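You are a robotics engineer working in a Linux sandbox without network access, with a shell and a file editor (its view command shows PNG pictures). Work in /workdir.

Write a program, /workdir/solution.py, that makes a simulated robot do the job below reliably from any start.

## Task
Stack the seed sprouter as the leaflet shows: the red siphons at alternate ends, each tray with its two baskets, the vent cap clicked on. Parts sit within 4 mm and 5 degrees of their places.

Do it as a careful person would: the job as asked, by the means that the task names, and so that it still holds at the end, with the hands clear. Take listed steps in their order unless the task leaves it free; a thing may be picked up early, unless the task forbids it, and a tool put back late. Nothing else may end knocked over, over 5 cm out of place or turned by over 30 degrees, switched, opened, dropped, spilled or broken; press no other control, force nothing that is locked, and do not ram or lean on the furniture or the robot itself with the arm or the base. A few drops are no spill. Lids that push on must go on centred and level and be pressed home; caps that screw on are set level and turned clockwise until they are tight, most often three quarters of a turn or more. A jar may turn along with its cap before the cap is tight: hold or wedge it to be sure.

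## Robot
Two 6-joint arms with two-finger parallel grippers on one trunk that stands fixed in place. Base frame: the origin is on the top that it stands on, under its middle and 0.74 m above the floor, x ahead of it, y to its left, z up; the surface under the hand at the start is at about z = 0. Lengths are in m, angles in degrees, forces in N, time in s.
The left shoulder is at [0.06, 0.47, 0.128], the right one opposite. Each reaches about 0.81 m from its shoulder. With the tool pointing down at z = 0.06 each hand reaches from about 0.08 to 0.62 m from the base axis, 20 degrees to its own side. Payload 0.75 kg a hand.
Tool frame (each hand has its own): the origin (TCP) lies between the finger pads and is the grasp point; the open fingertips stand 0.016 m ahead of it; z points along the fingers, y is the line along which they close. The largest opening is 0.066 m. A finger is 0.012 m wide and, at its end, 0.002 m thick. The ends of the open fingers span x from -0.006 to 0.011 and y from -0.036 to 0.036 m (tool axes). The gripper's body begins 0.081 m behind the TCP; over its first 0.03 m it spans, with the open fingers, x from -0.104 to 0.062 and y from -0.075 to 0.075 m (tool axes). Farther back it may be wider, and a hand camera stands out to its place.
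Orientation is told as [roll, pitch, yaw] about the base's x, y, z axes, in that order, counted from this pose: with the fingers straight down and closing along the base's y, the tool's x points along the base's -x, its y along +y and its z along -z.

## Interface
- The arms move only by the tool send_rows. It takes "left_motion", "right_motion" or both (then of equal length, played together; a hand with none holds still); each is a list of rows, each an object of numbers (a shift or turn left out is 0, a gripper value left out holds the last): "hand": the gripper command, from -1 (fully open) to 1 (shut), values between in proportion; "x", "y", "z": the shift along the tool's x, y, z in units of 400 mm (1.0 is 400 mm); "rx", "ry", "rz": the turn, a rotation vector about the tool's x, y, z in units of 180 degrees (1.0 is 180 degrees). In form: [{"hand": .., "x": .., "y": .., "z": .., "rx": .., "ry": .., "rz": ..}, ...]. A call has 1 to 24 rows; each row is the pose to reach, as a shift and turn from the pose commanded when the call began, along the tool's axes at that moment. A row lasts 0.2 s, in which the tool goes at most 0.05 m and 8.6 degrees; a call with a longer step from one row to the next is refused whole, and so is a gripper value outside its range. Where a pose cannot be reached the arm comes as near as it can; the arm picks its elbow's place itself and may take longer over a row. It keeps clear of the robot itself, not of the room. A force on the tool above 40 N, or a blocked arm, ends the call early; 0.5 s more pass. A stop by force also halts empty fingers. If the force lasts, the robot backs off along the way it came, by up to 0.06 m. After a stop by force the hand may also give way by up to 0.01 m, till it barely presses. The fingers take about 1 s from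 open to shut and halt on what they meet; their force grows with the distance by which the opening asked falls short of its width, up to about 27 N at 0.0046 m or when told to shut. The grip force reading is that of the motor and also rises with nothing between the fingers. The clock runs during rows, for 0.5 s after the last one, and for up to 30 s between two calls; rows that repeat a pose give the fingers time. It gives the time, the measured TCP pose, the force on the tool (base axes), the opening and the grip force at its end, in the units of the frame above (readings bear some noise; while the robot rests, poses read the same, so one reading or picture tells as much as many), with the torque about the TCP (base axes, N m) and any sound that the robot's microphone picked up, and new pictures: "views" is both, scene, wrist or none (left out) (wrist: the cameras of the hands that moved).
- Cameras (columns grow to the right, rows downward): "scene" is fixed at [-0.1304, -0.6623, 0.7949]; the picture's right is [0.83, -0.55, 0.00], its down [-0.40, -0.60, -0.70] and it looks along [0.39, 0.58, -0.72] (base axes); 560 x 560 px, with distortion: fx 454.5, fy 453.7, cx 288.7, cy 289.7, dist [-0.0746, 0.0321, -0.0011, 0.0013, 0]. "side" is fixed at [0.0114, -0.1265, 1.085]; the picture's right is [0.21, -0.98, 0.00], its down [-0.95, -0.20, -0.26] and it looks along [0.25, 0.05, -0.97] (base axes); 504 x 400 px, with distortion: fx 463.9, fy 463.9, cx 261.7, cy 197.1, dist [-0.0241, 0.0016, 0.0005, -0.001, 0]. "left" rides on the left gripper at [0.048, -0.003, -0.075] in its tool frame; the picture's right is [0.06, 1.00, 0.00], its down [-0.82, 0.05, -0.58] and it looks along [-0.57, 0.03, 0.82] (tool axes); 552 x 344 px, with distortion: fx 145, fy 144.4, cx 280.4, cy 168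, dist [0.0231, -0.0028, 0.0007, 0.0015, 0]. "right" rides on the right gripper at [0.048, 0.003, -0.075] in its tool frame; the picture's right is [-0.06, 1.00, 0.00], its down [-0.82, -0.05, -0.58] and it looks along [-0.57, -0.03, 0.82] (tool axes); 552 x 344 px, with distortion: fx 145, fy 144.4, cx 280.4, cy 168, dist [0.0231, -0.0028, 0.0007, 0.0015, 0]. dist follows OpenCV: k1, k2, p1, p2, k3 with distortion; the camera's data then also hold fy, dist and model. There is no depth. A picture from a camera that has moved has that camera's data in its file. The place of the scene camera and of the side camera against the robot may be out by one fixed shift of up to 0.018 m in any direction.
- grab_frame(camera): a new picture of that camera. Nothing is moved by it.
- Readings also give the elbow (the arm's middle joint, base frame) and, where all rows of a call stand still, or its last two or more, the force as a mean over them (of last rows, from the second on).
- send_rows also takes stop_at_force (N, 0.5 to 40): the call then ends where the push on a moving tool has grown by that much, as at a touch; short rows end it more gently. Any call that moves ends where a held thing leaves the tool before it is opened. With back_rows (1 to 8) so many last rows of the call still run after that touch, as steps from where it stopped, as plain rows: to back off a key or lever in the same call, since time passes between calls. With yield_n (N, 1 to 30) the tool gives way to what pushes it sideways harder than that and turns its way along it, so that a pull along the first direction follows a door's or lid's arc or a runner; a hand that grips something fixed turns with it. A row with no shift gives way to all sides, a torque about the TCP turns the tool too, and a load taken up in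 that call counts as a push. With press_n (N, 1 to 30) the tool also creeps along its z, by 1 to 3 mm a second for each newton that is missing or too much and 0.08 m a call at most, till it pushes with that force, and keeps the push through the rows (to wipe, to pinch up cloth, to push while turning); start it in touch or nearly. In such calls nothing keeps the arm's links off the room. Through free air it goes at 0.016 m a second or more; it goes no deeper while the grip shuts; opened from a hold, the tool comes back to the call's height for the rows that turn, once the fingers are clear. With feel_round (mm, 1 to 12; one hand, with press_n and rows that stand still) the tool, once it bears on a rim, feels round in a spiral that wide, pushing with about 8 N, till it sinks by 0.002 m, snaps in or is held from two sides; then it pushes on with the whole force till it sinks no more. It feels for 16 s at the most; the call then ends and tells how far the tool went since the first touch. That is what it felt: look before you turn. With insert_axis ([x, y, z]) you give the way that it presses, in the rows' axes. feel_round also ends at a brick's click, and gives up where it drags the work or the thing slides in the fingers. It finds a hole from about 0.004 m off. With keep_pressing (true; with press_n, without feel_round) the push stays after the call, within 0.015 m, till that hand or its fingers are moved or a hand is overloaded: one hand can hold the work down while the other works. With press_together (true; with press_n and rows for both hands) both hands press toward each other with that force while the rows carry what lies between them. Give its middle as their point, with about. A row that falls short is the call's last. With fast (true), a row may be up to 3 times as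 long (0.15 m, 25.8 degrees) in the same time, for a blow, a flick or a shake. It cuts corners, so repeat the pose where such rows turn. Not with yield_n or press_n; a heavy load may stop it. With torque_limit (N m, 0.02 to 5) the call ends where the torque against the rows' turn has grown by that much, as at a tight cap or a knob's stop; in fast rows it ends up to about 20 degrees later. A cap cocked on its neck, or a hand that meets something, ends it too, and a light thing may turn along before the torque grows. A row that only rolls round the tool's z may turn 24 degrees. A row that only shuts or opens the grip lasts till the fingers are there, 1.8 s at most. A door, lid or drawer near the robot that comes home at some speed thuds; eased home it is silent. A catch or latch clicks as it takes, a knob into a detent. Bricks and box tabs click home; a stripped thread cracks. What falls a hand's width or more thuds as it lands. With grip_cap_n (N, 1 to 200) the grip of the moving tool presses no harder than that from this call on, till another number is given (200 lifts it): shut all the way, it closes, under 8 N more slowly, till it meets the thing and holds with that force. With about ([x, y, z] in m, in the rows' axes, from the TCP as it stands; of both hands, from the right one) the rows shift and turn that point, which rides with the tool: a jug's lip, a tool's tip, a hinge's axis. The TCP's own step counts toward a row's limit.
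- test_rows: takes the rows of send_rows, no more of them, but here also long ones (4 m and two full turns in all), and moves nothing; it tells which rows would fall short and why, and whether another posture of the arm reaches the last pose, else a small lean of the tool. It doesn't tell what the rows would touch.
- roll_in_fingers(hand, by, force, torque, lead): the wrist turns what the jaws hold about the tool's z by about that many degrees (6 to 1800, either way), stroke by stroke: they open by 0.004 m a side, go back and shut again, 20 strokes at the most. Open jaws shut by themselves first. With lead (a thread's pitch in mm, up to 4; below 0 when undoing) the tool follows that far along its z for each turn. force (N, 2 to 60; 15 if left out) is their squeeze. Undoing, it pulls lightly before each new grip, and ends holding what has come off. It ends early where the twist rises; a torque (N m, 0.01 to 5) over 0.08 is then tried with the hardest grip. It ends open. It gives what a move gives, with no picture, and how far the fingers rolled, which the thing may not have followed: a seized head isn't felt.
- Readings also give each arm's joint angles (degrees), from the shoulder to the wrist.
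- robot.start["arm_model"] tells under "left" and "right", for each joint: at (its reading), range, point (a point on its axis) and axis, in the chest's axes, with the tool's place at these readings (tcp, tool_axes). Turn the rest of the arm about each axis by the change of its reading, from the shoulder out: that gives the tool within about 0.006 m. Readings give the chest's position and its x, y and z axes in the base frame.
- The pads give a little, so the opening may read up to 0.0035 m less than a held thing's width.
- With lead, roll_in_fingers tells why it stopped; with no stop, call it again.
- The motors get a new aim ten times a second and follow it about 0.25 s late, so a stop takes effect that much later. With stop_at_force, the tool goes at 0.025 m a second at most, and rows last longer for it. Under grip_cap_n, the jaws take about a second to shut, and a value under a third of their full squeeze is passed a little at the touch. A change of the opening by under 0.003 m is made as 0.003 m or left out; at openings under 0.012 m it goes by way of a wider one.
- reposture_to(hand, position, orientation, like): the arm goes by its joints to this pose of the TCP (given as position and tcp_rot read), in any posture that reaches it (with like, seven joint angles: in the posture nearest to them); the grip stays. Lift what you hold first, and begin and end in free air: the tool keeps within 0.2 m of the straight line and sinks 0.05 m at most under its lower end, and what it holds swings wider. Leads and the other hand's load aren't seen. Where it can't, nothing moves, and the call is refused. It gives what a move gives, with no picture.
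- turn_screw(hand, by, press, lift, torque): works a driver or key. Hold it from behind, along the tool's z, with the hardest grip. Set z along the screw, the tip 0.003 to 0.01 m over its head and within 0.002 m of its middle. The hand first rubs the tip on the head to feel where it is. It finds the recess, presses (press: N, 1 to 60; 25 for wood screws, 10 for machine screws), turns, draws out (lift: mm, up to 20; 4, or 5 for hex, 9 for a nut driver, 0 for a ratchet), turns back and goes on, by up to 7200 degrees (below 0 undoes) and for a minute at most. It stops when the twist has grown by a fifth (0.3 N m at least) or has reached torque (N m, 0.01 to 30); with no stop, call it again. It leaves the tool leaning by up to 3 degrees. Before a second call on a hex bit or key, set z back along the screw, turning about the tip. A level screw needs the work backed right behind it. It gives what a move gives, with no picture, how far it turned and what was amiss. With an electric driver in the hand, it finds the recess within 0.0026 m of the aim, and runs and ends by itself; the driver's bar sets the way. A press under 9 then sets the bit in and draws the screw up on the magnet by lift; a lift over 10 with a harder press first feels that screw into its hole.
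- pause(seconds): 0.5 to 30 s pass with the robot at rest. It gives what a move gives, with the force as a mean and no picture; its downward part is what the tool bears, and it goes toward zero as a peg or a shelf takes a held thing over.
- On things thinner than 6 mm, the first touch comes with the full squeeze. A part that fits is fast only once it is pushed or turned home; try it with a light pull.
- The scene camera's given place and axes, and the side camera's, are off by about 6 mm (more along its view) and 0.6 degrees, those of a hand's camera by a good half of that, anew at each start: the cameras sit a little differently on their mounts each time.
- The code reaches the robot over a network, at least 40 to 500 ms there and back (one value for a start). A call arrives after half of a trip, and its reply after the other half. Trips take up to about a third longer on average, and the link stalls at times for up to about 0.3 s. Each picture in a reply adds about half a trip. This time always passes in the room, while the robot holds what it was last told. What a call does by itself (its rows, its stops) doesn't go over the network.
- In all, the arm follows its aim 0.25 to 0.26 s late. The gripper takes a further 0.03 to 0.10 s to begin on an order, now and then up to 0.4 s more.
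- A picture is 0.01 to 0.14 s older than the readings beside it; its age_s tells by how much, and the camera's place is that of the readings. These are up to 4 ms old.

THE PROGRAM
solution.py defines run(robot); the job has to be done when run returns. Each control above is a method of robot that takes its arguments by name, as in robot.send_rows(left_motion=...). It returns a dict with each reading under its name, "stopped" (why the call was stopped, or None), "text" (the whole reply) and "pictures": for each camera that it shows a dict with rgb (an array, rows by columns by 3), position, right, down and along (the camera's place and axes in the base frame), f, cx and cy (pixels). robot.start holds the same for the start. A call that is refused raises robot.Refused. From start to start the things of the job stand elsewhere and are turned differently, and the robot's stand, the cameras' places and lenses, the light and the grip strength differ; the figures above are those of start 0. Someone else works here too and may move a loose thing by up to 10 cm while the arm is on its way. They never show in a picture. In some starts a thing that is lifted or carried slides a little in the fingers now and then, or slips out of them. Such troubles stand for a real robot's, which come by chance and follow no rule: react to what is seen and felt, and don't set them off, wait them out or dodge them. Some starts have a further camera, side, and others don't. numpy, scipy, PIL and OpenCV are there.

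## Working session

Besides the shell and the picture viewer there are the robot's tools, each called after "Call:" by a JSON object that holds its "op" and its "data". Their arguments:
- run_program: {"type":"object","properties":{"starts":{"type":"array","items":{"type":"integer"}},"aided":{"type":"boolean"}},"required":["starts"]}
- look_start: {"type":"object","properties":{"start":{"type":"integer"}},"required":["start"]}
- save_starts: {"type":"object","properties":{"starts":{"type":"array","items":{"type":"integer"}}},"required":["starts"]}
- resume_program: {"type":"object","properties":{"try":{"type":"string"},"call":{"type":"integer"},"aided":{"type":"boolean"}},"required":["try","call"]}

Start 0 reads:
t: 0.0
left_position: [0.3209, 0.1494, 0.2542]
left_tcp_rot: [0.6, 0.4, 0.0]
left_force: [-0.2, 0.3, -0.9]
left_moment: [-0.04, -0.05, 0.05]
left_width: 0.0659
left_gripper_force: 0.0
left_joint angles: [50.9, 11.7, 0.0, 69.8, 0.0, 99.2, 50.8]
left_elbow: [0.135, 0.3781, 0.4101]
right_position: [0.3448, -0.0806, 0.216]
right_tcp_rot: [-0.6, 0.5, 0.1]
right_force: [-0.3, 0.3, -0.1]
right_moment: [-0.02, 0.02, 0.0]
right_width: 0.0659
right_gripper_force: 0.1
right_joint angles: [53.8, 26.9, 0.0, 54.0, 0.0, 99.9, 53.6]
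right_elbow: [0.1721, -0.318, 0.3691]
chest position: [-0.0001, -0.0001, 0.1281]
chest axes: [[1.0, 0.0004, 0.0], [-0.0004, 1.0, 0.0], [0.0, 0.0, 1.0]]
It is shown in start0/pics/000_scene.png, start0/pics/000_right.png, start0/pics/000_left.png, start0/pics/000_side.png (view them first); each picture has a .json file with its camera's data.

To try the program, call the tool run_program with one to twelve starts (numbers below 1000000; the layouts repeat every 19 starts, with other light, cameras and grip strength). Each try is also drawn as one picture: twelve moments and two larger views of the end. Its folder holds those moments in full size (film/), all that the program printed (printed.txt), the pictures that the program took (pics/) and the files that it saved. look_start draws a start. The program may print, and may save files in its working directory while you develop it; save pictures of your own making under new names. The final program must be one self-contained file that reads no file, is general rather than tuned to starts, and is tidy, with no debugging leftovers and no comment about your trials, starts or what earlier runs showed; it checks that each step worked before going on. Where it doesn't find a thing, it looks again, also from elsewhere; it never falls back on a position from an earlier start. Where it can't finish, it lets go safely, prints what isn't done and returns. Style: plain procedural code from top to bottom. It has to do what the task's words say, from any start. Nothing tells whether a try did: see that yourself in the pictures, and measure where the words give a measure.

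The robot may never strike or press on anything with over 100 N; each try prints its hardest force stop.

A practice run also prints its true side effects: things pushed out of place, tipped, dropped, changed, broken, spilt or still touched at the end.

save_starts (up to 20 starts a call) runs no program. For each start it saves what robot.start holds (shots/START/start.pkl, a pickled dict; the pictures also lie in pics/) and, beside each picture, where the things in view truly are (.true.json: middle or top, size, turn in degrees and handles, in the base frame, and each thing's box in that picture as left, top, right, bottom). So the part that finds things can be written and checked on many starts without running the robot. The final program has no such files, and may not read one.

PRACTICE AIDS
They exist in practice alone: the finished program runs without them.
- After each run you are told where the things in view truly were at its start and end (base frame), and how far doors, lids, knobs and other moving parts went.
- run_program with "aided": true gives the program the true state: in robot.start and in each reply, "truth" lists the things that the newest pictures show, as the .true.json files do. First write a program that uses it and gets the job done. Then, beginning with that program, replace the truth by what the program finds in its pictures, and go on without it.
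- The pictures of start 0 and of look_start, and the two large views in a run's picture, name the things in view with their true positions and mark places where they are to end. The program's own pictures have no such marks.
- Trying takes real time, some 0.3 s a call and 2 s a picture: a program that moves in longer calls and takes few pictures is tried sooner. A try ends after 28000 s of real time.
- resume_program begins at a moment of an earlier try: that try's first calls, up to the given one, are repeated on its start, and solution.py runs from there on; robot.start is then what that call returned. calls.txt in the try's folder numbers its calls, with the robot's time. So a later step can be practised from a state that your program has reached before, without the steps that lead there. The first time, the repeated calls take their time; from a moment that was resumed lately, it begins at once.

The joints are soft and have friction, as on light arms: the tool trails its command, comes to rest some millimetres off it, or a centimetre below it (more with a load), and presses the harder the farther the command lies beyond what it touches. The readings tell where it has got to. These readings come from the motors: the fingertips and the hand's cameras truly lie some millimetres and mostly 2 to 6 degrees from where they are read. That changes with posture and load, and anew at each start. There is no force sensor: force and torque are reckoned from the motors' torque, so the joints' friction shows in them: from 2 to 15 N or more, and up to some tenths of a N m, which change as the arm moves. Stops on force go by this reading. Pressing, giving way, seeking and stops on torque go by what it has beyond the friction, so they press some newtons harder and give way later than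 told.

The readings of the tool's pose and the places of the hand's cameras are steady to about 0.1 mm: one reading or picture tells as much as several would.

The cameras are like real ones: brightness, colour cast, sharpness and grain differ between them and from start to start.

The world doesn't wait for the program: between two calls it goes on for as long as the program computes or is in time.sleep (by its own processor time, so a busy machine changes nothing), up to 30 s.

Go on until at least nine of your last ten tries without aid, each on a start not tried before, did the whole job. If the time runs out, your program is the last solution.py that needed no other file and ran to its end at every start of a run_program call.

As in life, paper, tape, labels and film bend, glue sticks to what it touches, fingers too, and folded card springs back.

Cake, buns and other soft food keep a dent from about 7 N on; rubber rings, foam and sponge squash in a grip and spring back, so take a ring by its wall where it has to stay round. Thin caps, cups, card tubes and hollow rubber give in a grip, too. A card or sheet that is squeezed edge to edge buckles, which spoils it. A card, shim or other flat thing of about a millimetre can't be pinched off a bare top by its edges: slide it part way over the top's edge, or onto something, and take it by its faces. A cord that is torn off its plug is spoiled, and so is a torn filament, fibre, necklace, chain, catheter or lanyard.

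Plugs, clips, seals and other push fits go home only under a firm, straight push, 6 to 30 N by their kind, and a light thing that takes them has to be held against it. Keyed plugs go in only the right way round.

```bash
cd /workdir; ls -laR . | head -60; cat start0/pics/*.json | head -200
```

```text
.:
total 16
drwxr-xr-x  4 agent agent 4096 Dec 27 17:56 .
drwxr-xr-x 22 root  root  4096 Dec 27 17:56 ..
drwxr-xr-x  2 agent agent 4096 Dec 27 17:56 pics
drwxr-xr-x  3 agent agent 4096 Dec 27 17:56 start0

./pics:
total 8
drwxr-xr-x 2 agent agent 4096 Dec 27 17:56 .
drwxr-xr-x 4 agent agent 4096 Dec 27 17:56 ..

./start0:
total 12
drwxr-xr-x 3 agent agent 4096 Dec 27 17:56 .
drwxr-xr-x 4 agent agent 4096 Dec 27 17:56 ..
drwxr-xr-x 2 agent agent 4096 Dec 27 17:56 pics

./start0/pics:
total 1260
drwxr-xr-x 2 agent agent   4096 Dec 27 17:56 .
drwxr-xr-x 3 agent agent   4096 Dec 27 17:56 ..
-rw-r--r-- 1 agent agent    276 Jan  1  1970 000_left.json
-rw-r--r-- 1 agent agent 255652 Jan  1  1970 000_left.png
-rw-r--r-- 1 agent agent    279 Jan  1  1970 000_right.json
-rw-r--r-- 1 agent agent 258513 Jan  1  1970 000_right.png
-rw-r--r-- 1 agent agent    279 Jan  1  1970 000_scene.json
-rw-r--r-- 1 agent agent 443917 Jan  1  1970 000_scene.png
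-rw-r--r-- 1 agent agent    273 Jan  1  1970 000_side.json
-rw-r--r-- 1 agent agent 296070 Jan  1  1970 000_side.png
{"position": [0.2735, 0.1449, 0.3291], "right": [-0.0596, 0.9982, 0.0105], "down": [0.8208, 0.0431, 0.5697], "along": [0.5681, 0.0425, -0.8218], "f": 145.0, "cx": 280.4, "cy": 168.0, "fy": 144.4, "dist": [0.0231, -0.0028, 0.0007, 0.0015, 0], "model": "radial", "age_s": 0.126}{"position": [0.2969, -0.0757, 0.2908], "right": [0.0571, 0.9983, -0.0108], "down": [0.8217, -0.0408, 0.5684], "along": [0.5671, -0.0413, -0.8226], "f": 145.0, "cx": 280.4, "cy": 168.0, "fy": 144.4, "dist": [0.0231, -0.0028, 0.0007, 0.0015, 0], "model": "radial", "age_s": 0.118}{"position": [-0.1304, -0.6623, 0.7949], "right": [0.8331, -0.5532, 0.0], "down": [-0.3962, -0.5966, -0.6979], "along": [0.3861, 0.5814, -0.7162], "f": 454.5, "cx": 288.7, "cy": 289.7, "fy": 453.7, "dist": [-0.0746, 0.0321, -0.0011, 0.0013, 0], "model": "radial", "age_s": 0.114}{"position": [0.0114, -0.1265, 1.085], "right": [0.2075, -0.9782, 0.0], "down": [-0.9457, -0.2006, -0.2556], "along": [0.25, 0.053, -0.9668], "f": 463.9, "cx": 261.7, "cy": 197.1, "fy": 463.9, "dist": [-0.0241, 0.0016, 0.0005, -0.001, 0], "model": "radial", "age_s": 0.139}
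```

View /workdir/start0/pics/000_scene.png

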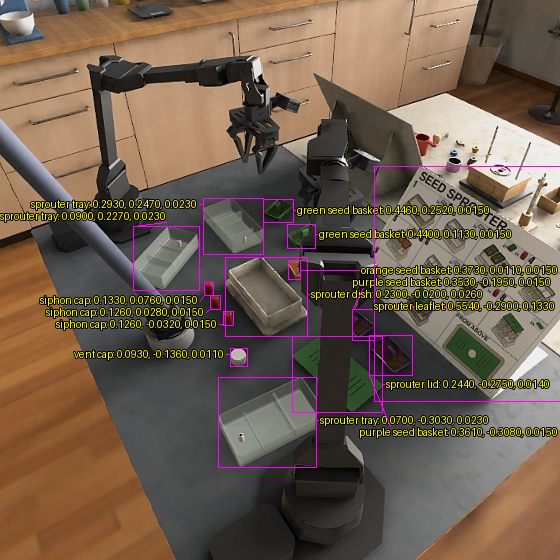

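View /workdir/start0/pics/000_right.png

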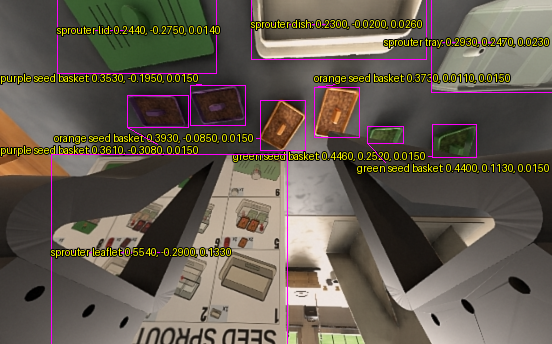

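View /workdir/start0/pics/000_left.png

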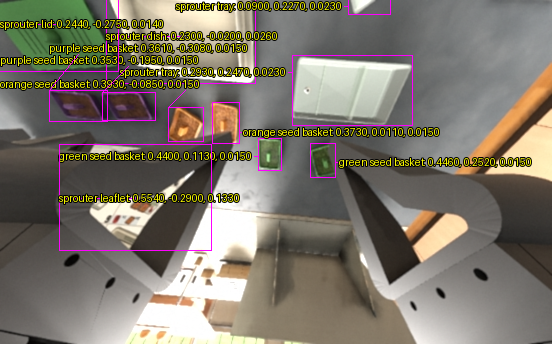

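View /workdir/start0/pics/000_side.png

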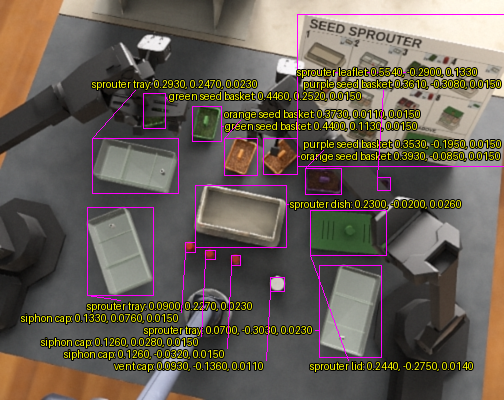

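Call:
{"op": "save_starts", "data": {"starts": [0,1,2,3,4,5,6,7,8,9,10,11,12,13,14,15,16,17,18]}}

```text
shots/0: start.pkl, pics/000_scene.true.json, pics/000_right.true.json, pics/000_left.true.json, pics/000_side.true.json
shots/1: start.pkl, pics/000_scene.true.json, pics/000_right.true.json, pics/000_left.true.json, pics/000_side.true.json
shots/2: start.pkl, pics/000_scene.true.json, pics/000_right.true.json, pics/000_left.true.json, pics/000_side.true.json
shots/3: start.pkl, pics/000_scene.true.json, pics/000_right.true.json, pics/000_left.true.json, pics/000_side.true.json
shots/4: start.pkl, pics/000_scene.true.json, pics/000_right.true.json, pics/000_left.true.json, pics/000_side.true.json
shots/5: start.pkl, pics/000_scene.true.json, pics/000_right.true.json, pics/000_left.true.json, pics/000_side.true.json
shots/6: start.pkl, pics/000_scene.true.json, pics/000_right.true.json, pics/000_left.true.json, pics/000_side.true.json
shots/7: start.pkl, pics/000_scene.true.json, pics/000_right.true.json, pics/000_left.true.json, pics/000_side.true.json
shots/8: start.pkl, pics/000_scene.true.json, pics/000_right.true.json, pics/000_left.true.json, pics/000_side.true.json
shots/9: start.pkl, pics/000_scene.true.json, pics/000_right.true.json, pics/000_left.true.json, pics/000_side.true.json
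shots/10: start.pkl, pics/000_scene.true.json, pics/000_right.true.json, pics/000_left.true.json, pics/000_side.true.json
shots/11: start.pkl, pics/000_scene.true.json, pics/000_right.true.json, pics/000_left.true.json, pics/000_side.true.json
shots/12: start.pkl, pics/000_scene.true.json, pics/000_right.true.json, pics/000_left.true.json, pics/000_side.true.json
shots/13: start.pkl, pics/000_scene.true.json, pics/000_right.true.json, pics/000_left.true.json, pics/000_side.true.json
shots/14: start.pkl, pics/000_scene.true.json, pics/000_right.true.json, pics/000_left.true.json, pics/000_side.true.json
shots/15: start.pkl, pics/000_scene.true.json, pics/000_right.true.json, pics/000_left.true.json, pics/000_side.true.json
shots/16: start.pkl, pics/000_scene.true.json, pics/000_right.true.json, pics/000_left.true.json, pics/000_side.true.json
shots/17: start.pkl, pics/000_scene.true.json, pics/000_right.true.json, pics/000_left.true.json, pics/000_side.true.json
shots/18: start.pkl, pics/000_scene.true.json, pics/000_right.true.json, pics/000_left.true.json, pics/000_side.true.json
```

```bash
cd /workdir; ls -R shots | head -60; nproc; free -g; python3 -c "import cv2, scipy, numpy, PIL; print(cv2.__version__, scipy.__version__, numpy.__version__, PIL.__version__)"; python3 --version; pip list 2>/dev/null
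```

```text
shots:
0
1
10
11
12
13
14
15
16
17
18
2
3
4
5
6
7
8
9

shots/0:
pics
start.pkl

shots/0/pics:
000_left.json
000_left.png
000_left.true.json
000_right.json
000_right.png
000_right.true.json
000_scene.json
000_scene.png
000_scene.true.json
000_side.json
000_side.png
000_side.true.json

shots/1:
pics
start.pkl

shots/1/pics:
000_left.json
000_left.png
000_left.true.json
000_right.json
000_right.png
000_right.true.json
000_scene.json
000_scene.png
000_scene.true.json
000_side.json
000_side.png
000_side.true.json

shots/10:
pics
start.pkl
2
               total        used        free      shared  buff/cache   available
Mem:               3           0           3           0           0           3
Swap:              0           0           0
4.12.0 1.16.1 2.3.5 12.3.0
Python 3.13.15
```

```bash
cd /workdir; cat shots/0/pics/000_scene.true.json; echo; python3 -c "
import pickle
d=pickle.load(open('shots/0/start.pkl','rb'))
for k,v in d.items():
    if k=='pictures':
        for c,p in v.items(): print(c,{a:(b.shape if hasattr(b,'shape') and b.ndim==3 else b) for a,b in p.items()})
    else: print(k,v)
"; ls shots/*/pics/*side.png
```

```text
{"time_s": 0.0, "things": [{"name": "sprouter dish", "centre": [0.23, -0.02, 0.026], "size": [0.2, 0.116, 0.052], "yaw": -90.0, "tilt": 0, "foot_top_z": [0.0, 0.052], "box": [225, 257, 307, 336]}, {"name": "sprouter tray", "centre": [0.09, 0.227, 0.023], "size": [0.176, 0.092, 0.046], "yaw": 34.0, "tilt": 0, "foot_top_z": [0.0, 0.046], "box": [133, 226, 199, 290]}, {"name": "siphon cap", "centre": [0.133, 0.076, 0.015], "size": [0.019, 0.019, 0.029], "yaw": -96.0, "tilt": 0, "foot_top_z": [0.0, 0.029], "box": [204, 282, 213, 295]}, {"name": "green seed basket", "centre": [0.446, 0.252, 0.015], "size": [0.055, 0.083, 0.03],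 "yaw": 113.0, "tilt": 0, "foot_top_z": [0.0, 0.03], "box": [263, 199, 293, 222]}, {"name": "green seed basket", "centre": [0.44, 0.113, 0.015], "size": [0.055, 0.083, 0.03], "yaw": -90.0, "tilt": 0, "foot_top_z": [0.0, 0.03], "box": [287, 224, 315, 248]}, {"name": "sprouter tray", "centre": [0.07, -0.303, 0.023], "size": [0.176, 0.092, 0.046], "yaw": 175.0, "tilt": 0, "foot_top_z": [0.0, 0.046], "box": [218, 377, 316, 467]}, {"name": "siphon cap", "centre": [0.126, 0.028, 0.015], "size": [0.019, 0.019, 0.029], "yaw": 156.0, "tilt": 0, "foot_top_z": [0.0, 0.029], "box": [210, 295, 220, 309]}, {"name": "orange seed basket", "centre": [0.373, 0.011, 0.015], "size": [0.055, 0.083, 0.03], "yaw": -99.0, "tilt": 0, "foot_top_z": [0.0, 0.03], "box": [288, 260, 300, 279]}, {"name": "orange seed basket", "centre": [0.393, -0.085, 0.015], "size": [0.055, 0.083, 0.03], "yaw": -122.0, "tilt": 0, "foot_top_z": [0.0, 0.03]}, {"name": "sprouter tray", "centre": [0.293, 0.247, 0.023], "size": [0.176, 0.092, 0.046], "yaw": -90.0, "tilt": 0, "foot_top_z": [0.0, 0.046], "box": [203, 198, 263, 254]}, {"name": "siphon cap", "centre": [0.126, -0.032, 0.015], "size": [0.019, 0.019, 0.029], "yaw": 75.0, "tilt": 0, "foot_top_z": [0.0, 0.029], "box": [223, 311, 233, 325]}, {"name": "purple seed basket", "centre": [0.353, -0.195, 0.015], "size": [0.055, 0.083, 0.03], "yaw": 6.0, "tilt": 0, "foot_top_z": [0.0, 0.03], "box": [352, 309, 374, 340]}, {"name": "purple seed basket", "centre": [0.361, -0.308, 0.015], "size": [0.055, 0.083, 0.03], "yaw": -1.0, "tilt": 0, "foot_top_z": [0.0, 0.03], "box": [369, 335, 412, 375]}, {"name": "sprouter lid", "centre": [0.244, -0.275, 0.014], "size": [0.176, 0.092, 0.027], "yaw": -83.0, "tilt": 0, "foot_top_z": [0.0, 0.027], "box": [292, 336, 382, 412]}, {"name":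 "vent cap", "centre": [0.093, -0.136, 0.011], "size": [0.032, 0.032, 0.021], "yaw": 72.0, "tilt": 0, "foot_top_z": [0.0, 0.021], "box": [230, 348, 247, 366]}, {"name": "sprouter leaflet", "centre": [0.554, -0.29, 0.133], "size": [0.42, 0.193, 0.265], "yaw": -90.0, "tilt": 0, "foot_top_z": [0.0, 0.265], "box": [374, 166, 584, 401]}]}
stopped None
text t: 0.0
left_position: [0.3209, 0.1494, 0.2542]
left_tcp_rot: [0.6, 0.4, 0.0]
left_force: [-0.2, 0.3, -0.9]
left_moment: [-0.04, -0.05, 0.05]
left_width: 0.0659
left_gripper_force: 0.0
left_joint angles: [50.9, 11.7, 0.0, 69.8, 0.0, 99.2, 50.8]
left_elbow: [0.135, 0.3781, 0.4101]
right_position: [0.3448, -0.0806, 0.216]
right_tcp_rot: [-0.6, 0.5, 0.1]
right_force: [-0.3, 0.3, -0.1]
right_moment: [-0.02, 0.02, 0.0]
right_width: 0.0659
right_gripper_force: 0.1
right_joint angles: [53.8, 26.9, 0.0, 54.0, 0.0, 99.9, 53.6]
right_elbow: [0.1721, -0.318, 0.3691]
chest position: [-0.0001, -0.0001, 0.1281]
chest axes: [[1.0, 0.0004, 0.0], [-0.0004, 1.0, 0.0], [0.0, 0.0, 1.0]]
t 0.0
left_position [0.3209, 0.1494, 0.2542]
left_tcp_rot [0.6, 0.4, 0.0]
left_force [-0.2, 0.3, -0.9]
left_moment [-0.04, -0.05, 0.05]
left_width 0.0659
left_gripper_force 0.0
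left_joint angles [50.9, 11.7, 0.0, 69.8, 0.0, 99.2, 50.8]
left_elbow [0.135, 0.3781, 0.4101]
right_position [0.3448, -0.0806, 0.216]
right_tcp_rot [-0.6, 0.5, 0.1]
right_force [-0.3, 0.3, -0.1]
right_moment [-0.02, 0.02, 0.0]
right_width 0.0659
right_gripper_force 0.1
right_joint angles [53.8, 26.9, 0.0, 54.0, 0.0, 99.9, 53.6]
right_elbow [0.1721, -0.318, 0.3691]
chest position [-0.0001, -0.0001, 0.1281]
chest axes [[1.0, 0.0004, 0.0], [-0.0004, 1.0, 0.0], [0.0, 0.0, 1.0]]
scene {'position': array([-0.1304, -0.6623,  0.7949]), 'right': array([ 0.8331, -0.5532,  0.    ]), 'down': array([-0.3962, -0.5966, -0.6979]), 'along': array([ 0.3861,  0.5814, -0.7162]), 'f': 454.5, 'cx': 288.7, 'cy': 289.7, 'fy': 453.7, 'dist': array([-0.0746,  0.0321, -0.0011,  0.0013,  0.    ]), 'model': 'radial', 'age_s': 0.114, 'rgb': (560, 560, 3)}
right {'position': array([ 0.2969, -0.0757,  0.2908]), 'right': array([ 0.0571,  0.9983, -0.0108]), 'down': array([ 0.8217, -0.0408,  0.5684]), 'along': array([ 0.5671, -0.0413, -0.8226]), 'f': 145.0, 'cx': 280.4, 'cy': 168.0, 'fy': 144.4, 'dist': array([ 0.0231, -0.0028,  0.0007,  0.0015,  0.    ]), 'model': 'radial', 'age_s': 0.118, 'rgb': (344, 552, 3)}
left {'position': array([0.2735, 0.1449, 0.3291]), 'right': array([-0.0596,  0.9982,  0.0105]), 'down': array([0.8208, 0.0431, 0.5697]), 'along': array([ 0.5681,  0.0425, -0.8218]), 'f': 145.0, 'cx': 280.4, 'cy': 168.0, 'fy': 144.4, 'dist': array([ 0.0231, -0.0028,  0.0007,  0.0015,  0.    ]), 'model': 'radial', 'age_s': 0.126, 'rgb': (344, 552, 3)}
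side {'position': array([ 0.0114, -0.1265,  1.085 ]), 'right': array([ 0.2075, -0.9782,  0.    ]), 'down': array([-0.9457, -0.2006, -0.2556]), 'along': array([ 0.25  ,  0.053 , -0.9668]), 'f': 463.9, 'cx': 261.7, 'cy': 197.1, 'fy': 463.9, 'dist': array([-0.0241,  0.0016,  0.0005, -0.001 ,  0.    ]), 'model': 'radial', 'age_s': 0.139, 'rgb': (400, 504, 3)}
arm_model {'left': {'at': [50.85, 11.72, 0.0, 69.8, -0.01, 99.19, 50.76], 'range': [[-175.0, 175.0], [-104.0, 70.0], [0.0, 0.0], [2.0, 178.0], [-175.0, 175.0], [-105.0, 126.0], [-175.0, 175.0]], 'point': [[0.06, 0.47, -0.048], [0.06, 0.47, 0.0], [0.06, 0.47, 0.0], [0.1353, 0.3775, 0.2817], [0.2602, 0.2241, 0.3112], [0.3226, 0.1474, 0.3259], [0.3218, 0.1484, 0.2212]], 'axis': [[0.0, 0.0, -1.0], [0.7755, 0.6313, 0.0], [0.0, 0.0, 0.0], [0.7755, 0.6313, 0.0], [-0.6244, 0.767, -0.1475], [0.7755, 0.6313, 0.0003], [0.0075, -0.0097, 0.9999]], 'slides': [False, False, False, False, False, False, False], 'tcp': [0.3212, 0.1494, 0.1262], 'tool_axes': [[-1.0, 0.0007, 0.0068], [0.0007, 1.0, 0.0097], [-0.0068, 0.0097, -0.9999]]}, 'right': {'at': [53.81, 26.9, 0.0, 54.04, 0.02, 99.88, 53.64], 'range': [[-175.0, 175.0], [-104.0, 70.0], [0.0, 0.0], [2.0, 178.0], [-175.0, 175.0], [-105.0, 126.0], [-175.0, 175.0]], 'point': [[0.06, -0.47, -0.048], [0.06, -0.47, 0.0], [0.06, -0.47, 0.0], [0.1715, -0.3176, 0.2406], [0.2881, -0.1582, 0.2721], [0.3464, -0.0785, 0.2879], [0.3455, -0.0797, 0.1831]], 'axis': [[0.0, 0.0, 1.0], [-0.8071, 0.5904, 0.0], [0.0, 0.0, 0.0], [-0.8071, 0.5904, 0.0], [0.5831, 0.797, 0.1575], [-0.8071, 0.5904, 0.0003], [-0.0087, -0.0114, -0.9999]], 'slides': [False, False, False, False, False, False, False], 'tcp': [0.3448, -0.0807, 0.0881], 'tool_axes': [[-1.0, -0.0022, 0.0079], [-0.0022, 0.9999, -0.0113], [-0.0079, -0.0114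, -0.9999]]}}
shots/0/pics/000_side.png
shots/1/pics/000_side.png
shots/10/pics/000_side.png
shots/11/pics/000_side.png
shots/12/pics/000_side.png
shots/13/pics/000_side.png
shots/14/pics/000_side.png
shots/15/pics/000_side.png
shots/16/pics/000_side.png
shots/17/pics/000_side.png
shots/18/pics/000_side.png
shots/2/pics/000_side.png
shots/3/pics/000_side.png
shots/4/pics/000_side.png
shots/5/pics/000_side.png
shots/6/pics/000_side.png
shots/7/pics/000_side.png
shots/8/pics/000_side.png
shots/9/pics/000_side.png
```

```bash
cd /workdir; mkdir -p tmp; python3 -c "
import cv2
for c in ['scene','side','left','right']:
    im=cv2.imread(f'shots/0/pics/000_{c}.png'); cv2.imwrite(f'tmp/{c}.png',cv2.resize(im,None,fx=2.5,fy=2.5,interpolation=cv2.INTER_CUBIC))
"
```

```text
(no output)
```

View /workdir/tmp/scene.png

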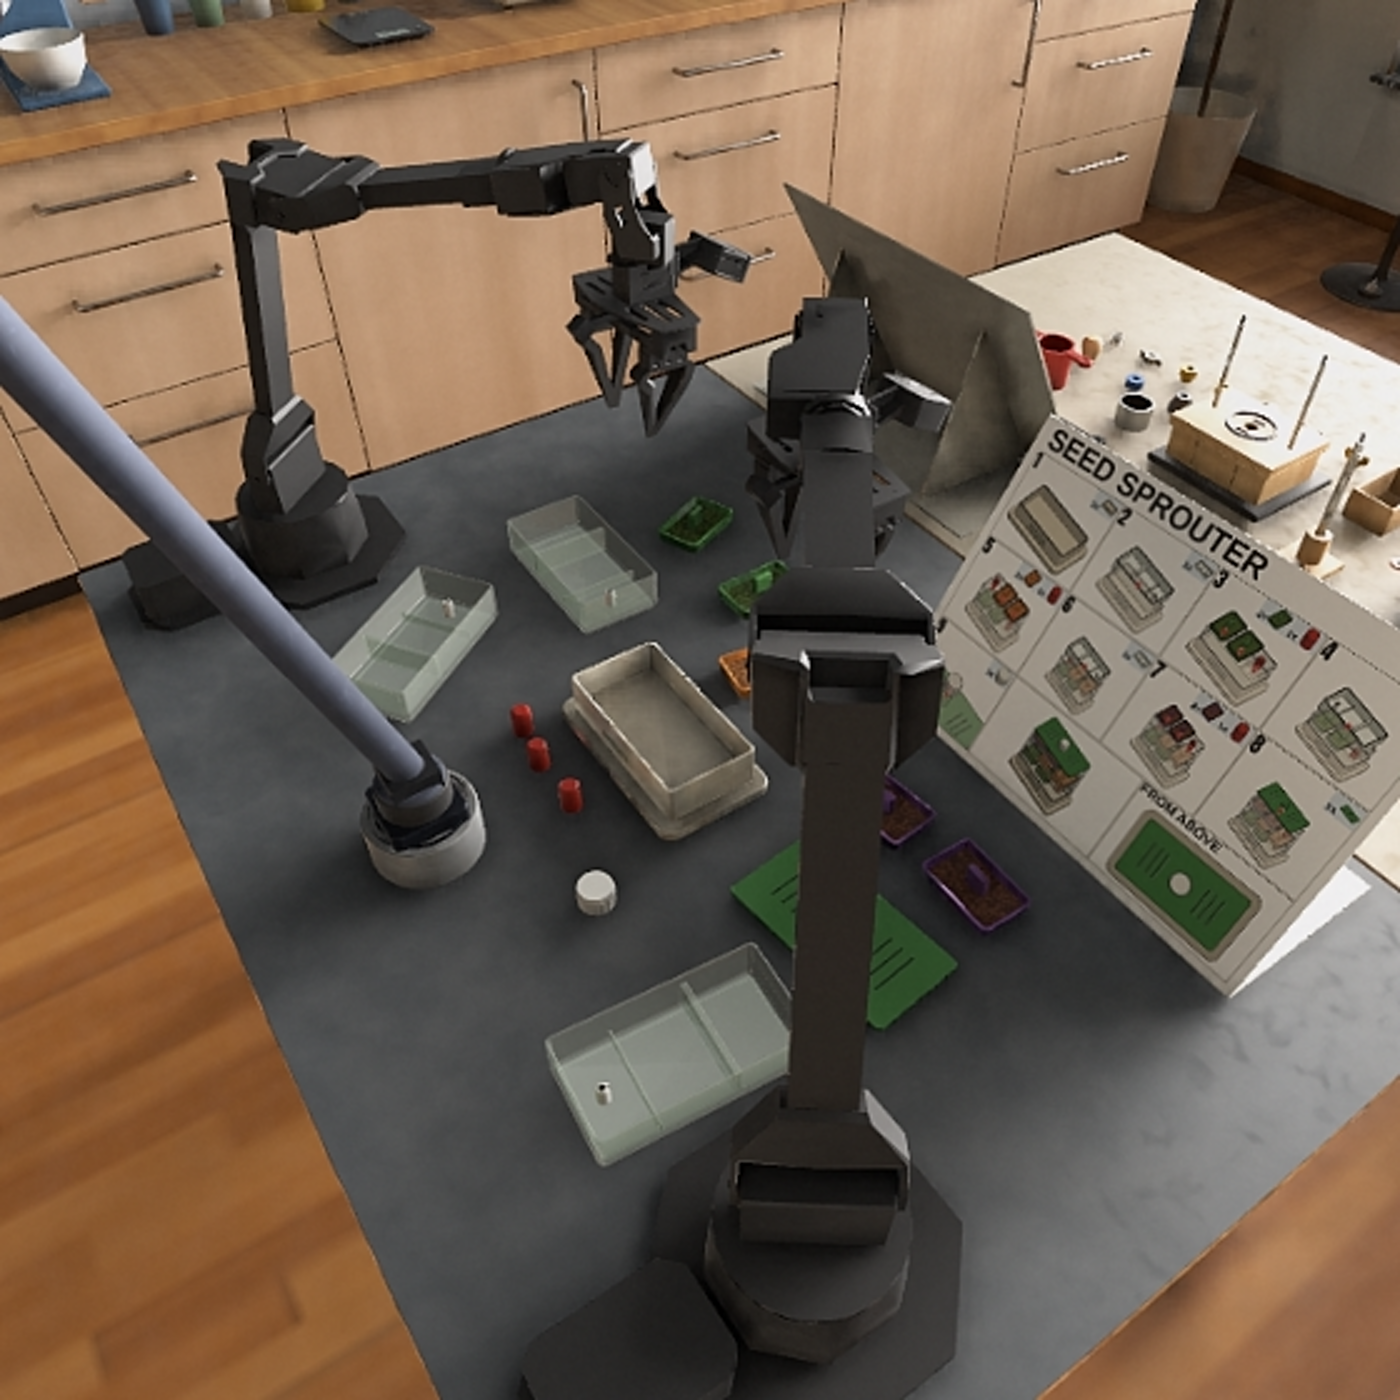

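View /workdir/tmp/side.png

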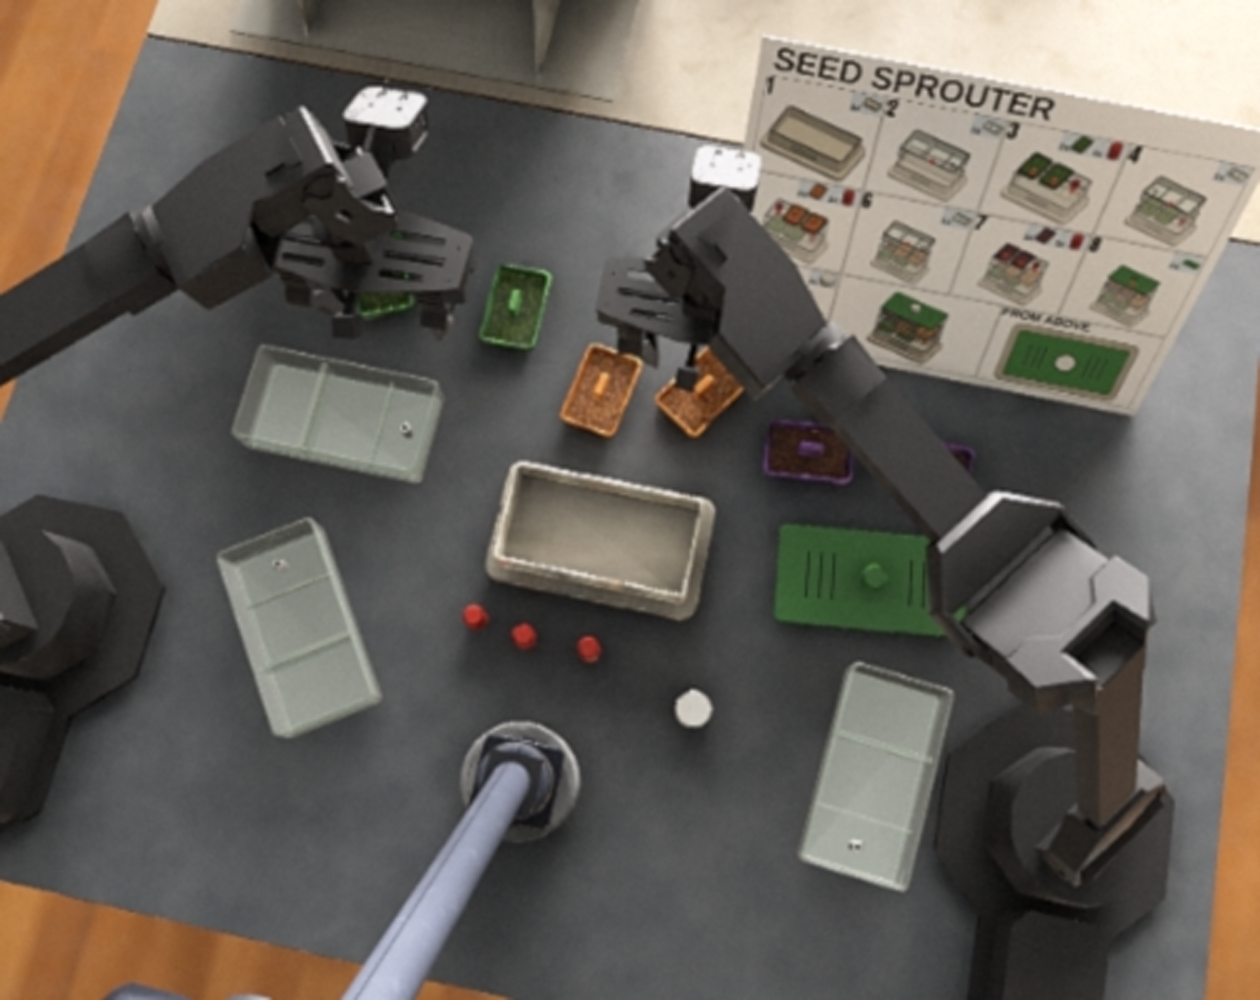

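```bash
cd /workdir; python3 -c "
import cv2, numpy as np
ims=[cv2.imread(f'shots/{i}/pics/000_side.png') for i in range(19)]
print([i.shape for i in ims])
ims=[cv2.resize(i,(504,400)) for i in ims]+[np.zeros((400,504,3),np.uint8)]
cv2.imwrite('tmp/a.png',np.vstack([np.hstack(ims[i*3:i*3+3]) for i in range(3)]))
cv2.imwrite('tmp/b.png',np.vstack([np.hstack(ims[9+i*3:9+i*3+3]) for i in range(3)]))
ims=[cv2.imread(f'shots/{i}/pics/000_scene.png') for i in range(19)]
print([i.shape for i in ims])
ims=[cv2.resize(i,(500,500)) for i in ims]
cv2.imwrite('tmp/c.png',np.vstack([np.hstack(ims[1+i*3:1+i*3+3]) for i in range(3)]))
"
python3 -c "
import json,pickle
for i in range(19):
    t=json.load(open(f'shots/{i}/pics/000_side.true.json'))['things']
    print(i,' | '.join(f\"{x['name'].replace('sprouter ','').replace(' seed basket','')[:6]} {x['centre'][0]:.3f},{x['centre'][1]:.3f},{x['yaw']:.0f}\" for x in t))
"
```

```text
[(400, 504, 3), (400, 504, 3), (400, 504, 3), (400, 504, 3), (400, 504, 3), (400, 504, 3), (400, 504, 3), (400, 504, 3), (400, 504, 3), (400, 504, 3), (400, 504, 3), (400, 504, 3), (400, 504, 3), (400, 504, 3), (400, 504, 3), (400, 504, 3), (400, 504, 3), (400, 504, 3), (400, 504, 3)]
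[(560, 560, 3), (560, 560, 3), (560, 560, 3), (560, 560, 3), (560, 560, 3), (560, 560, 3), (560, 560, 3), (560, 560, 3), (560, 560, 3), (560, 560, 3), (560, 560, 3), (560, 560, 3), (560, 560, 3), (560, 560, 3), (560, 560, 3), (560, 560, 3), (560, 560, 3), (560, 560, 3), (560, 560, 3)]
0 dish 0.230,-0.020,-90 | tray 0.090,0.227,34 | siphon 0.133,0.076,-96 | green 0.446,0.252,113 | green 0.440,0.113,-90 | tray 0.070,-0.303,175 | siphon 0.126,0.028,156 | orange 0.373,0.011,-99 | orange 0.393,-0.085,-122 | tray 0.293,0.247,-90 | siphon 0.126,-0.032,75 | purple 0.353,-0.195,6 | purple 0.361,-0.308,-1 | lid 0.244,-0.275,-83 | vent c 0.093,-0.136,72 | leafle 0.554,-0.290,-90
1 dish 0.287,0.059,-86 | tray 0.061,0.228,1 | siphon 0.077,0.055,-165 | green 0.441,0.353,114 | green 0.399,0.193,-174 | tray 0.069,-0.216,59 | siphon 0.169,0.138,-90 | orange 0.532,0.079,38 | orange 0.419,-0.008,29 | tray 0.249,0.285,-90 | siphon 0.084,-0.014,115 | purple 0.444,-0.145,-33 | purple 0.450,-0.283,-17 | lid 0.321,-0.166,86 | vent c 0.206,-0.101,1 | leafle 0.604,-0.240,-90
2 dish 0.316,-0.013,-88 | tray 0.226,0.231,-95 | siphon 0.226,0.022,97 | green 0.511,0.349,31 | green 0.539,0.137,-109 | tray 0.264,-0.261,-92 | siphon 0.175,0.101,140 | orange 0.468,0.027,-174 | orange 0.467,-0.076,-83 | tray 0.353,0.239,-95 | siphon 0.114,0.082,154 | purple 0.481,-0.244,-9 | purple 0.468,-0.409,-64 | lid 0.380,-0.221,-87 | vent c 0.192,-0.057,-179 | leafle 0.644,-0.189,-89
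3 dish 0.332,-0.026,-95 | tray 0.176,0.213,122 | siphon 0.142,0.034,123 | green 0.514,0.354,149 | green 0.523,0.150,-55 | tray 0.152,-0.178,174 | siphon 0.217,0.082,-145 | orange 0.505,0.034,-2 | orange 0.465,-0.081,-8 | tray 0.375,0.229,-91 | siphon 0.209,-0.007,135 | purple 0.461,-0.206,-5 | purple 0.474,-0.315,177 | lid 0.331,-0.294,-99 | vent c 0.209,-0.058,-25 | leafle 0.631,-0.334,-93
4 dish 0.264,-0.009,-85 | tray 0.142,0.226,-96 | siphon 0.158,0.082,-68 | green 0.442,0.319,-96 | green 0.578,0.128,-135 | tray 0.045,-0.219,12 | siphon 0.169,0.027,105 | orange 0.378,0.041,174 | orange 0.407,-0.063,-176 | tray 0.297,0.238,-76 | siphon 0.099,-0.001,-11 | purple 0.373,-0.179,7 | purple 0.420,-0.293,-10 | lid 0.288,-0.378,118 | vent c 0.123,-0.088,-56 | leafle 0.583,-0.263,-93
5 dish 0.328,-0.026,-88 | tray 0.170,0.255,-148 | siphon 0.177,-0.011,52 | green 0.372,0.366,32 | green 0.594,0.156,-94 | tray 0.153,-0.246,-121 | siphon 0.124,-0.044,143 | orange 0.587,0.006,167 | orange 0.494,-0.070,177 | tray 0.378,0.187,-94 | siphon 0.239,0.046,-90 | purple 0.457,-0.195,-174 | purple 0.445,-0.322,-127 | lid 0.311,-0.272,-93 | vent c 0.231,-0.113,-8 | leafle 0.654,-0.299,-90
6 dish 0.362,-0.040,-79 | tray 0.169,0.241,-116 | siphon 0.234,0.106,148 | green 0.658,0.178,117 | green 0.486,0.167,-15 | tray 0.108,-0.228,-141 | siphon 0.165,-0.036,7 | orange 0.531,0.036,11 | orange 0.481,-0.077,0 | tray 0.366,0.220,-78 | siphon 0.156,-0.078,-93 | purple 0.486,-0.191,0 | purple 0.461,-0.331,21 | lid 0.325,-0.273,-74 | vent c 0.098,-0.061,-81 | leafle 0.641,-0.269,-86
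7 dish 0.346,-0.022,-102 | tray 0.174,0.173,180 | siphon 0.202,0.077,-18 | green 0.599,0.180,171 | green 0.507,0.186,15 | tray 0.178,-0.270,65 | siphon 0.166,-0.085,-144 | orange 0.522,0.064,-39 | orange 0.469,-0.068,2 | tray 0.376,0.218,-81 | siphon 0.114,-0.099,-137 | purple 0.494,-0.185,85 | purple 0.494,-0.309,25 | lid 0.358,-0.262,-73 | vent c 0.213,-0.011,-43 | leafle 0.654,-0.290,-90
8 dish 0.341,-0.022,-89 | tray 0.198,0.210,-171 | siphon 0.196,0.046,-120 | green 0.501,0.265,19 | green 0.531,0.156,-6 | tray 0.108,-0.232,45 | siphon 0.240,0.008,-88 | orange 0.590,0.048,132 | orange 0.450,-0.078,-5 | tray 0.371,0.186,-85 | siphon 0.160,-0.013,-138 | purple 0.491,-0.250,158 | purple 0.424,-0.407,67 | lid 0.372,-0.238,-92 | vent c 0.254,-0.180,84 | leafle 0.657,-0.279,-90
9 dish 0.332,-0.027,-94 | tray 0.176,0.215,-91 | siphon 0.182,0.067,-79 | green 0.553,0.284,-68 | green 0.612,0.064,146 | tray 0.147,-0.230,178 | siphon 0.217,-0.060,-168 | orange 0.501,0.124,-100 | orange 0.455,-0.072,153 | tray 0.340,0.224,-88 | siphon 0.207,0.027,-93 | purple 0.485,-0.186,-18 | purple 0.413,-0.398,84 | lid 0.377,-0.240,-90 | vent c 0.153,-0.057,136
10 dish 0.272,0.034,-85 | tray 0.138,0.258,-20 | siphon 0.152,0.149,-132 | green 0.448,0.372,-86 | green 0.490,0.207,-18 | tray 0.151,-0.218,-63 | siphon 0.141,0.073,4 | orange 0.464,0.085,-156 | orange 0.398,-0.030,-14 | tray 0.325,0.251,-85 | siphon 0.114,0.016,28 | purple 0.415,-0.174,-4 | purple 0.353,-0.389,-84 | lid 0.311,-0.185,-91 | vent c 0.145,-0.055,68 | leafle 0.604,-0.240,-90
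11 dish 0.265,-0.028,-82 | tray 0.108,0.216,175 | siphon 0.017,0.093,29 | green 0.264,0.427,52 | green 0.484,0.107,-69 | tray 0.028,-0.259,-171 | siphon 0.137,-0.039,142 | orange 0.386,0.059,4 | orange 0.393,-0.082,1 | tray 0.275,0.200,-94 | siphon 0.136,0.081,-24 | purple 0.331,-0.209,-15 | purple 0.346,-0.321,158 | lid 0.212,-0.286,-95 | vent c 0.084,-0.111,-19 | leafle 0.541,-0.304,-90
12 dish 0.336,-0.013,-88 | tray 0.208,0.215,-75 | siphon 0.314,0.140,-73 | green 0.524,0.288,127 | green 0.648,0.089,-88 | tray 0.145,-0.235,-119 | siphon 0.214,0.052,-104 | orange 0.526,0.039,4 | orange 0.468,-0.082,83 | tray 0.401,0.196,-95 | siphon 0.208,-0.050,-74 | purple 0.438,-0.192,21 | purple 0.459,-0.311,-13 | lid 0.313,-0.282,-73 | vent c 0.141,-0.093,-67 | leafle 0.626,-0.285,-91
13 dish 0.312,0.023,-88 | tray 0.068,0.244,158 | siphon 0.217,0.187,135 | green 0.530,0.312,115 | green 0.544,0.159,84 | tray 0.197,-0.264,95 | siphon 0.105,0.085,163 | orange 0.445,0.139,-11 | orange 0.432,0.017,6 | tray 0.320,0.293,-84 | siphon 0.110,0.027,20 | purple 0.433,-0.195,4 | purple 0.368,-0.380,-118 | lid 0.319,-0.183,-89 | vent c 0.177,-0.075,119 | leafle 0.590,-0.208,-87
14 dish 0.272,-0.082,-93 | tray 0.135,0.122,-17 | siphon 0.135,-0.042,69 | green 0.479,0.226,151 | green 0.420,0.105,-12 | tray 0.203,-0.307,-83 | siphon 0.168,-0.084,-173 | orange 0.411,-0.005,-103 | orange 0.402,-0.131,4 | tray 0.296,0.148,-88 | siphon 0.161,-0.178,148 | purple 0.420,-0.245,-1 | purple 0.327,-0.460,-123 | lid 0.327,-0.290,-90 | vent c 0.073,-0.225,180 | leafle 0.580,-0.359,-92
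15 dish 0.311,-0.027,-96 | tray 0.255,0.200,-90 | siphon 0.122,0.098,173 | green 0.483,0.374,-17 | green 0.565,0.186,-71 | tray 0.246,-0.255,-75 | siphon 0.169,0.085,118 | orange 0.457,0.003,-20 | orange 0.463,-0.093,-95 | tray 0.407,0.203,-91 | siphon 0.176,0.007,-142 | purple 0.496,-0.190,6 | purple 0.498,-0.343,-1 | lid 0.377,-0.240,-90 | vent c 0.157,-0.078,177 | leafle 0.645,-0.292,-91
16 dish 0.310,0.022,-90 | tray 0.135,0.255,-63 | siphon 0.209,0.116,42 | green 0.466,0.344,-11 | green 0.406,0.183,0 | tray 0.189,-0.241,106 | siphon 0.219,0.004,-123 | orange 0.511,0.083,56 | orange 0.431,-0.027,0 | tray 0.289,0.256,-91 | siphon 0.095,0.111,82 | purple 0.385,-0.136,-90 | purple 0.430,-0.241,86 | lid 0.375,-0.356,-167 | vent c 0.165,-0.058,-58 | leafle 0.599,-0.232,-90
17 dish 0.282,0.023,-85 | tray 0.139,0.251,-31 | siphon 0.118,0.095,-129 | green 0.550,0.312,59 | green 0.533,0.153,-105 | tray 0.130,-0.206,-147 | siphon 0.092,-0.084,131 | orange 0.424,0.117,10 | orange 0.425,-0.012,-23 | tray 0.330,0.291,-88 | siphon 0.162,0.099,-104 | purple 0.451,-0.148,8 | purple 0.415,-0.378,151 | lid 0.306,-0.204,-100 | vent c 0.098,-0.032,145 | leafle 0.604,-0.240,-90
18 dish 0.324,-0.019,-93 | tray 0.124,0.159,87 | siphon 0.216,0.017,-110 | green 0.565,0.299,-16 | green 0.569,0.169,124 | tray 0.090,-0.191,-164 | siphon 0.212,0.068,86 | orange 0.493,0.045,120 | orange 0.468,-0.058,-60 | tray 0.354,0.208,-101 | siphon 0.206,-0.031,-71 | purple 0.440,-0.187,-2 | purple 0.473,-0.357,3 | lid 0.333,-0.263,102 | vent c 0.126,-0.056,112 | leafle 0.641,-0.349,-86
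```

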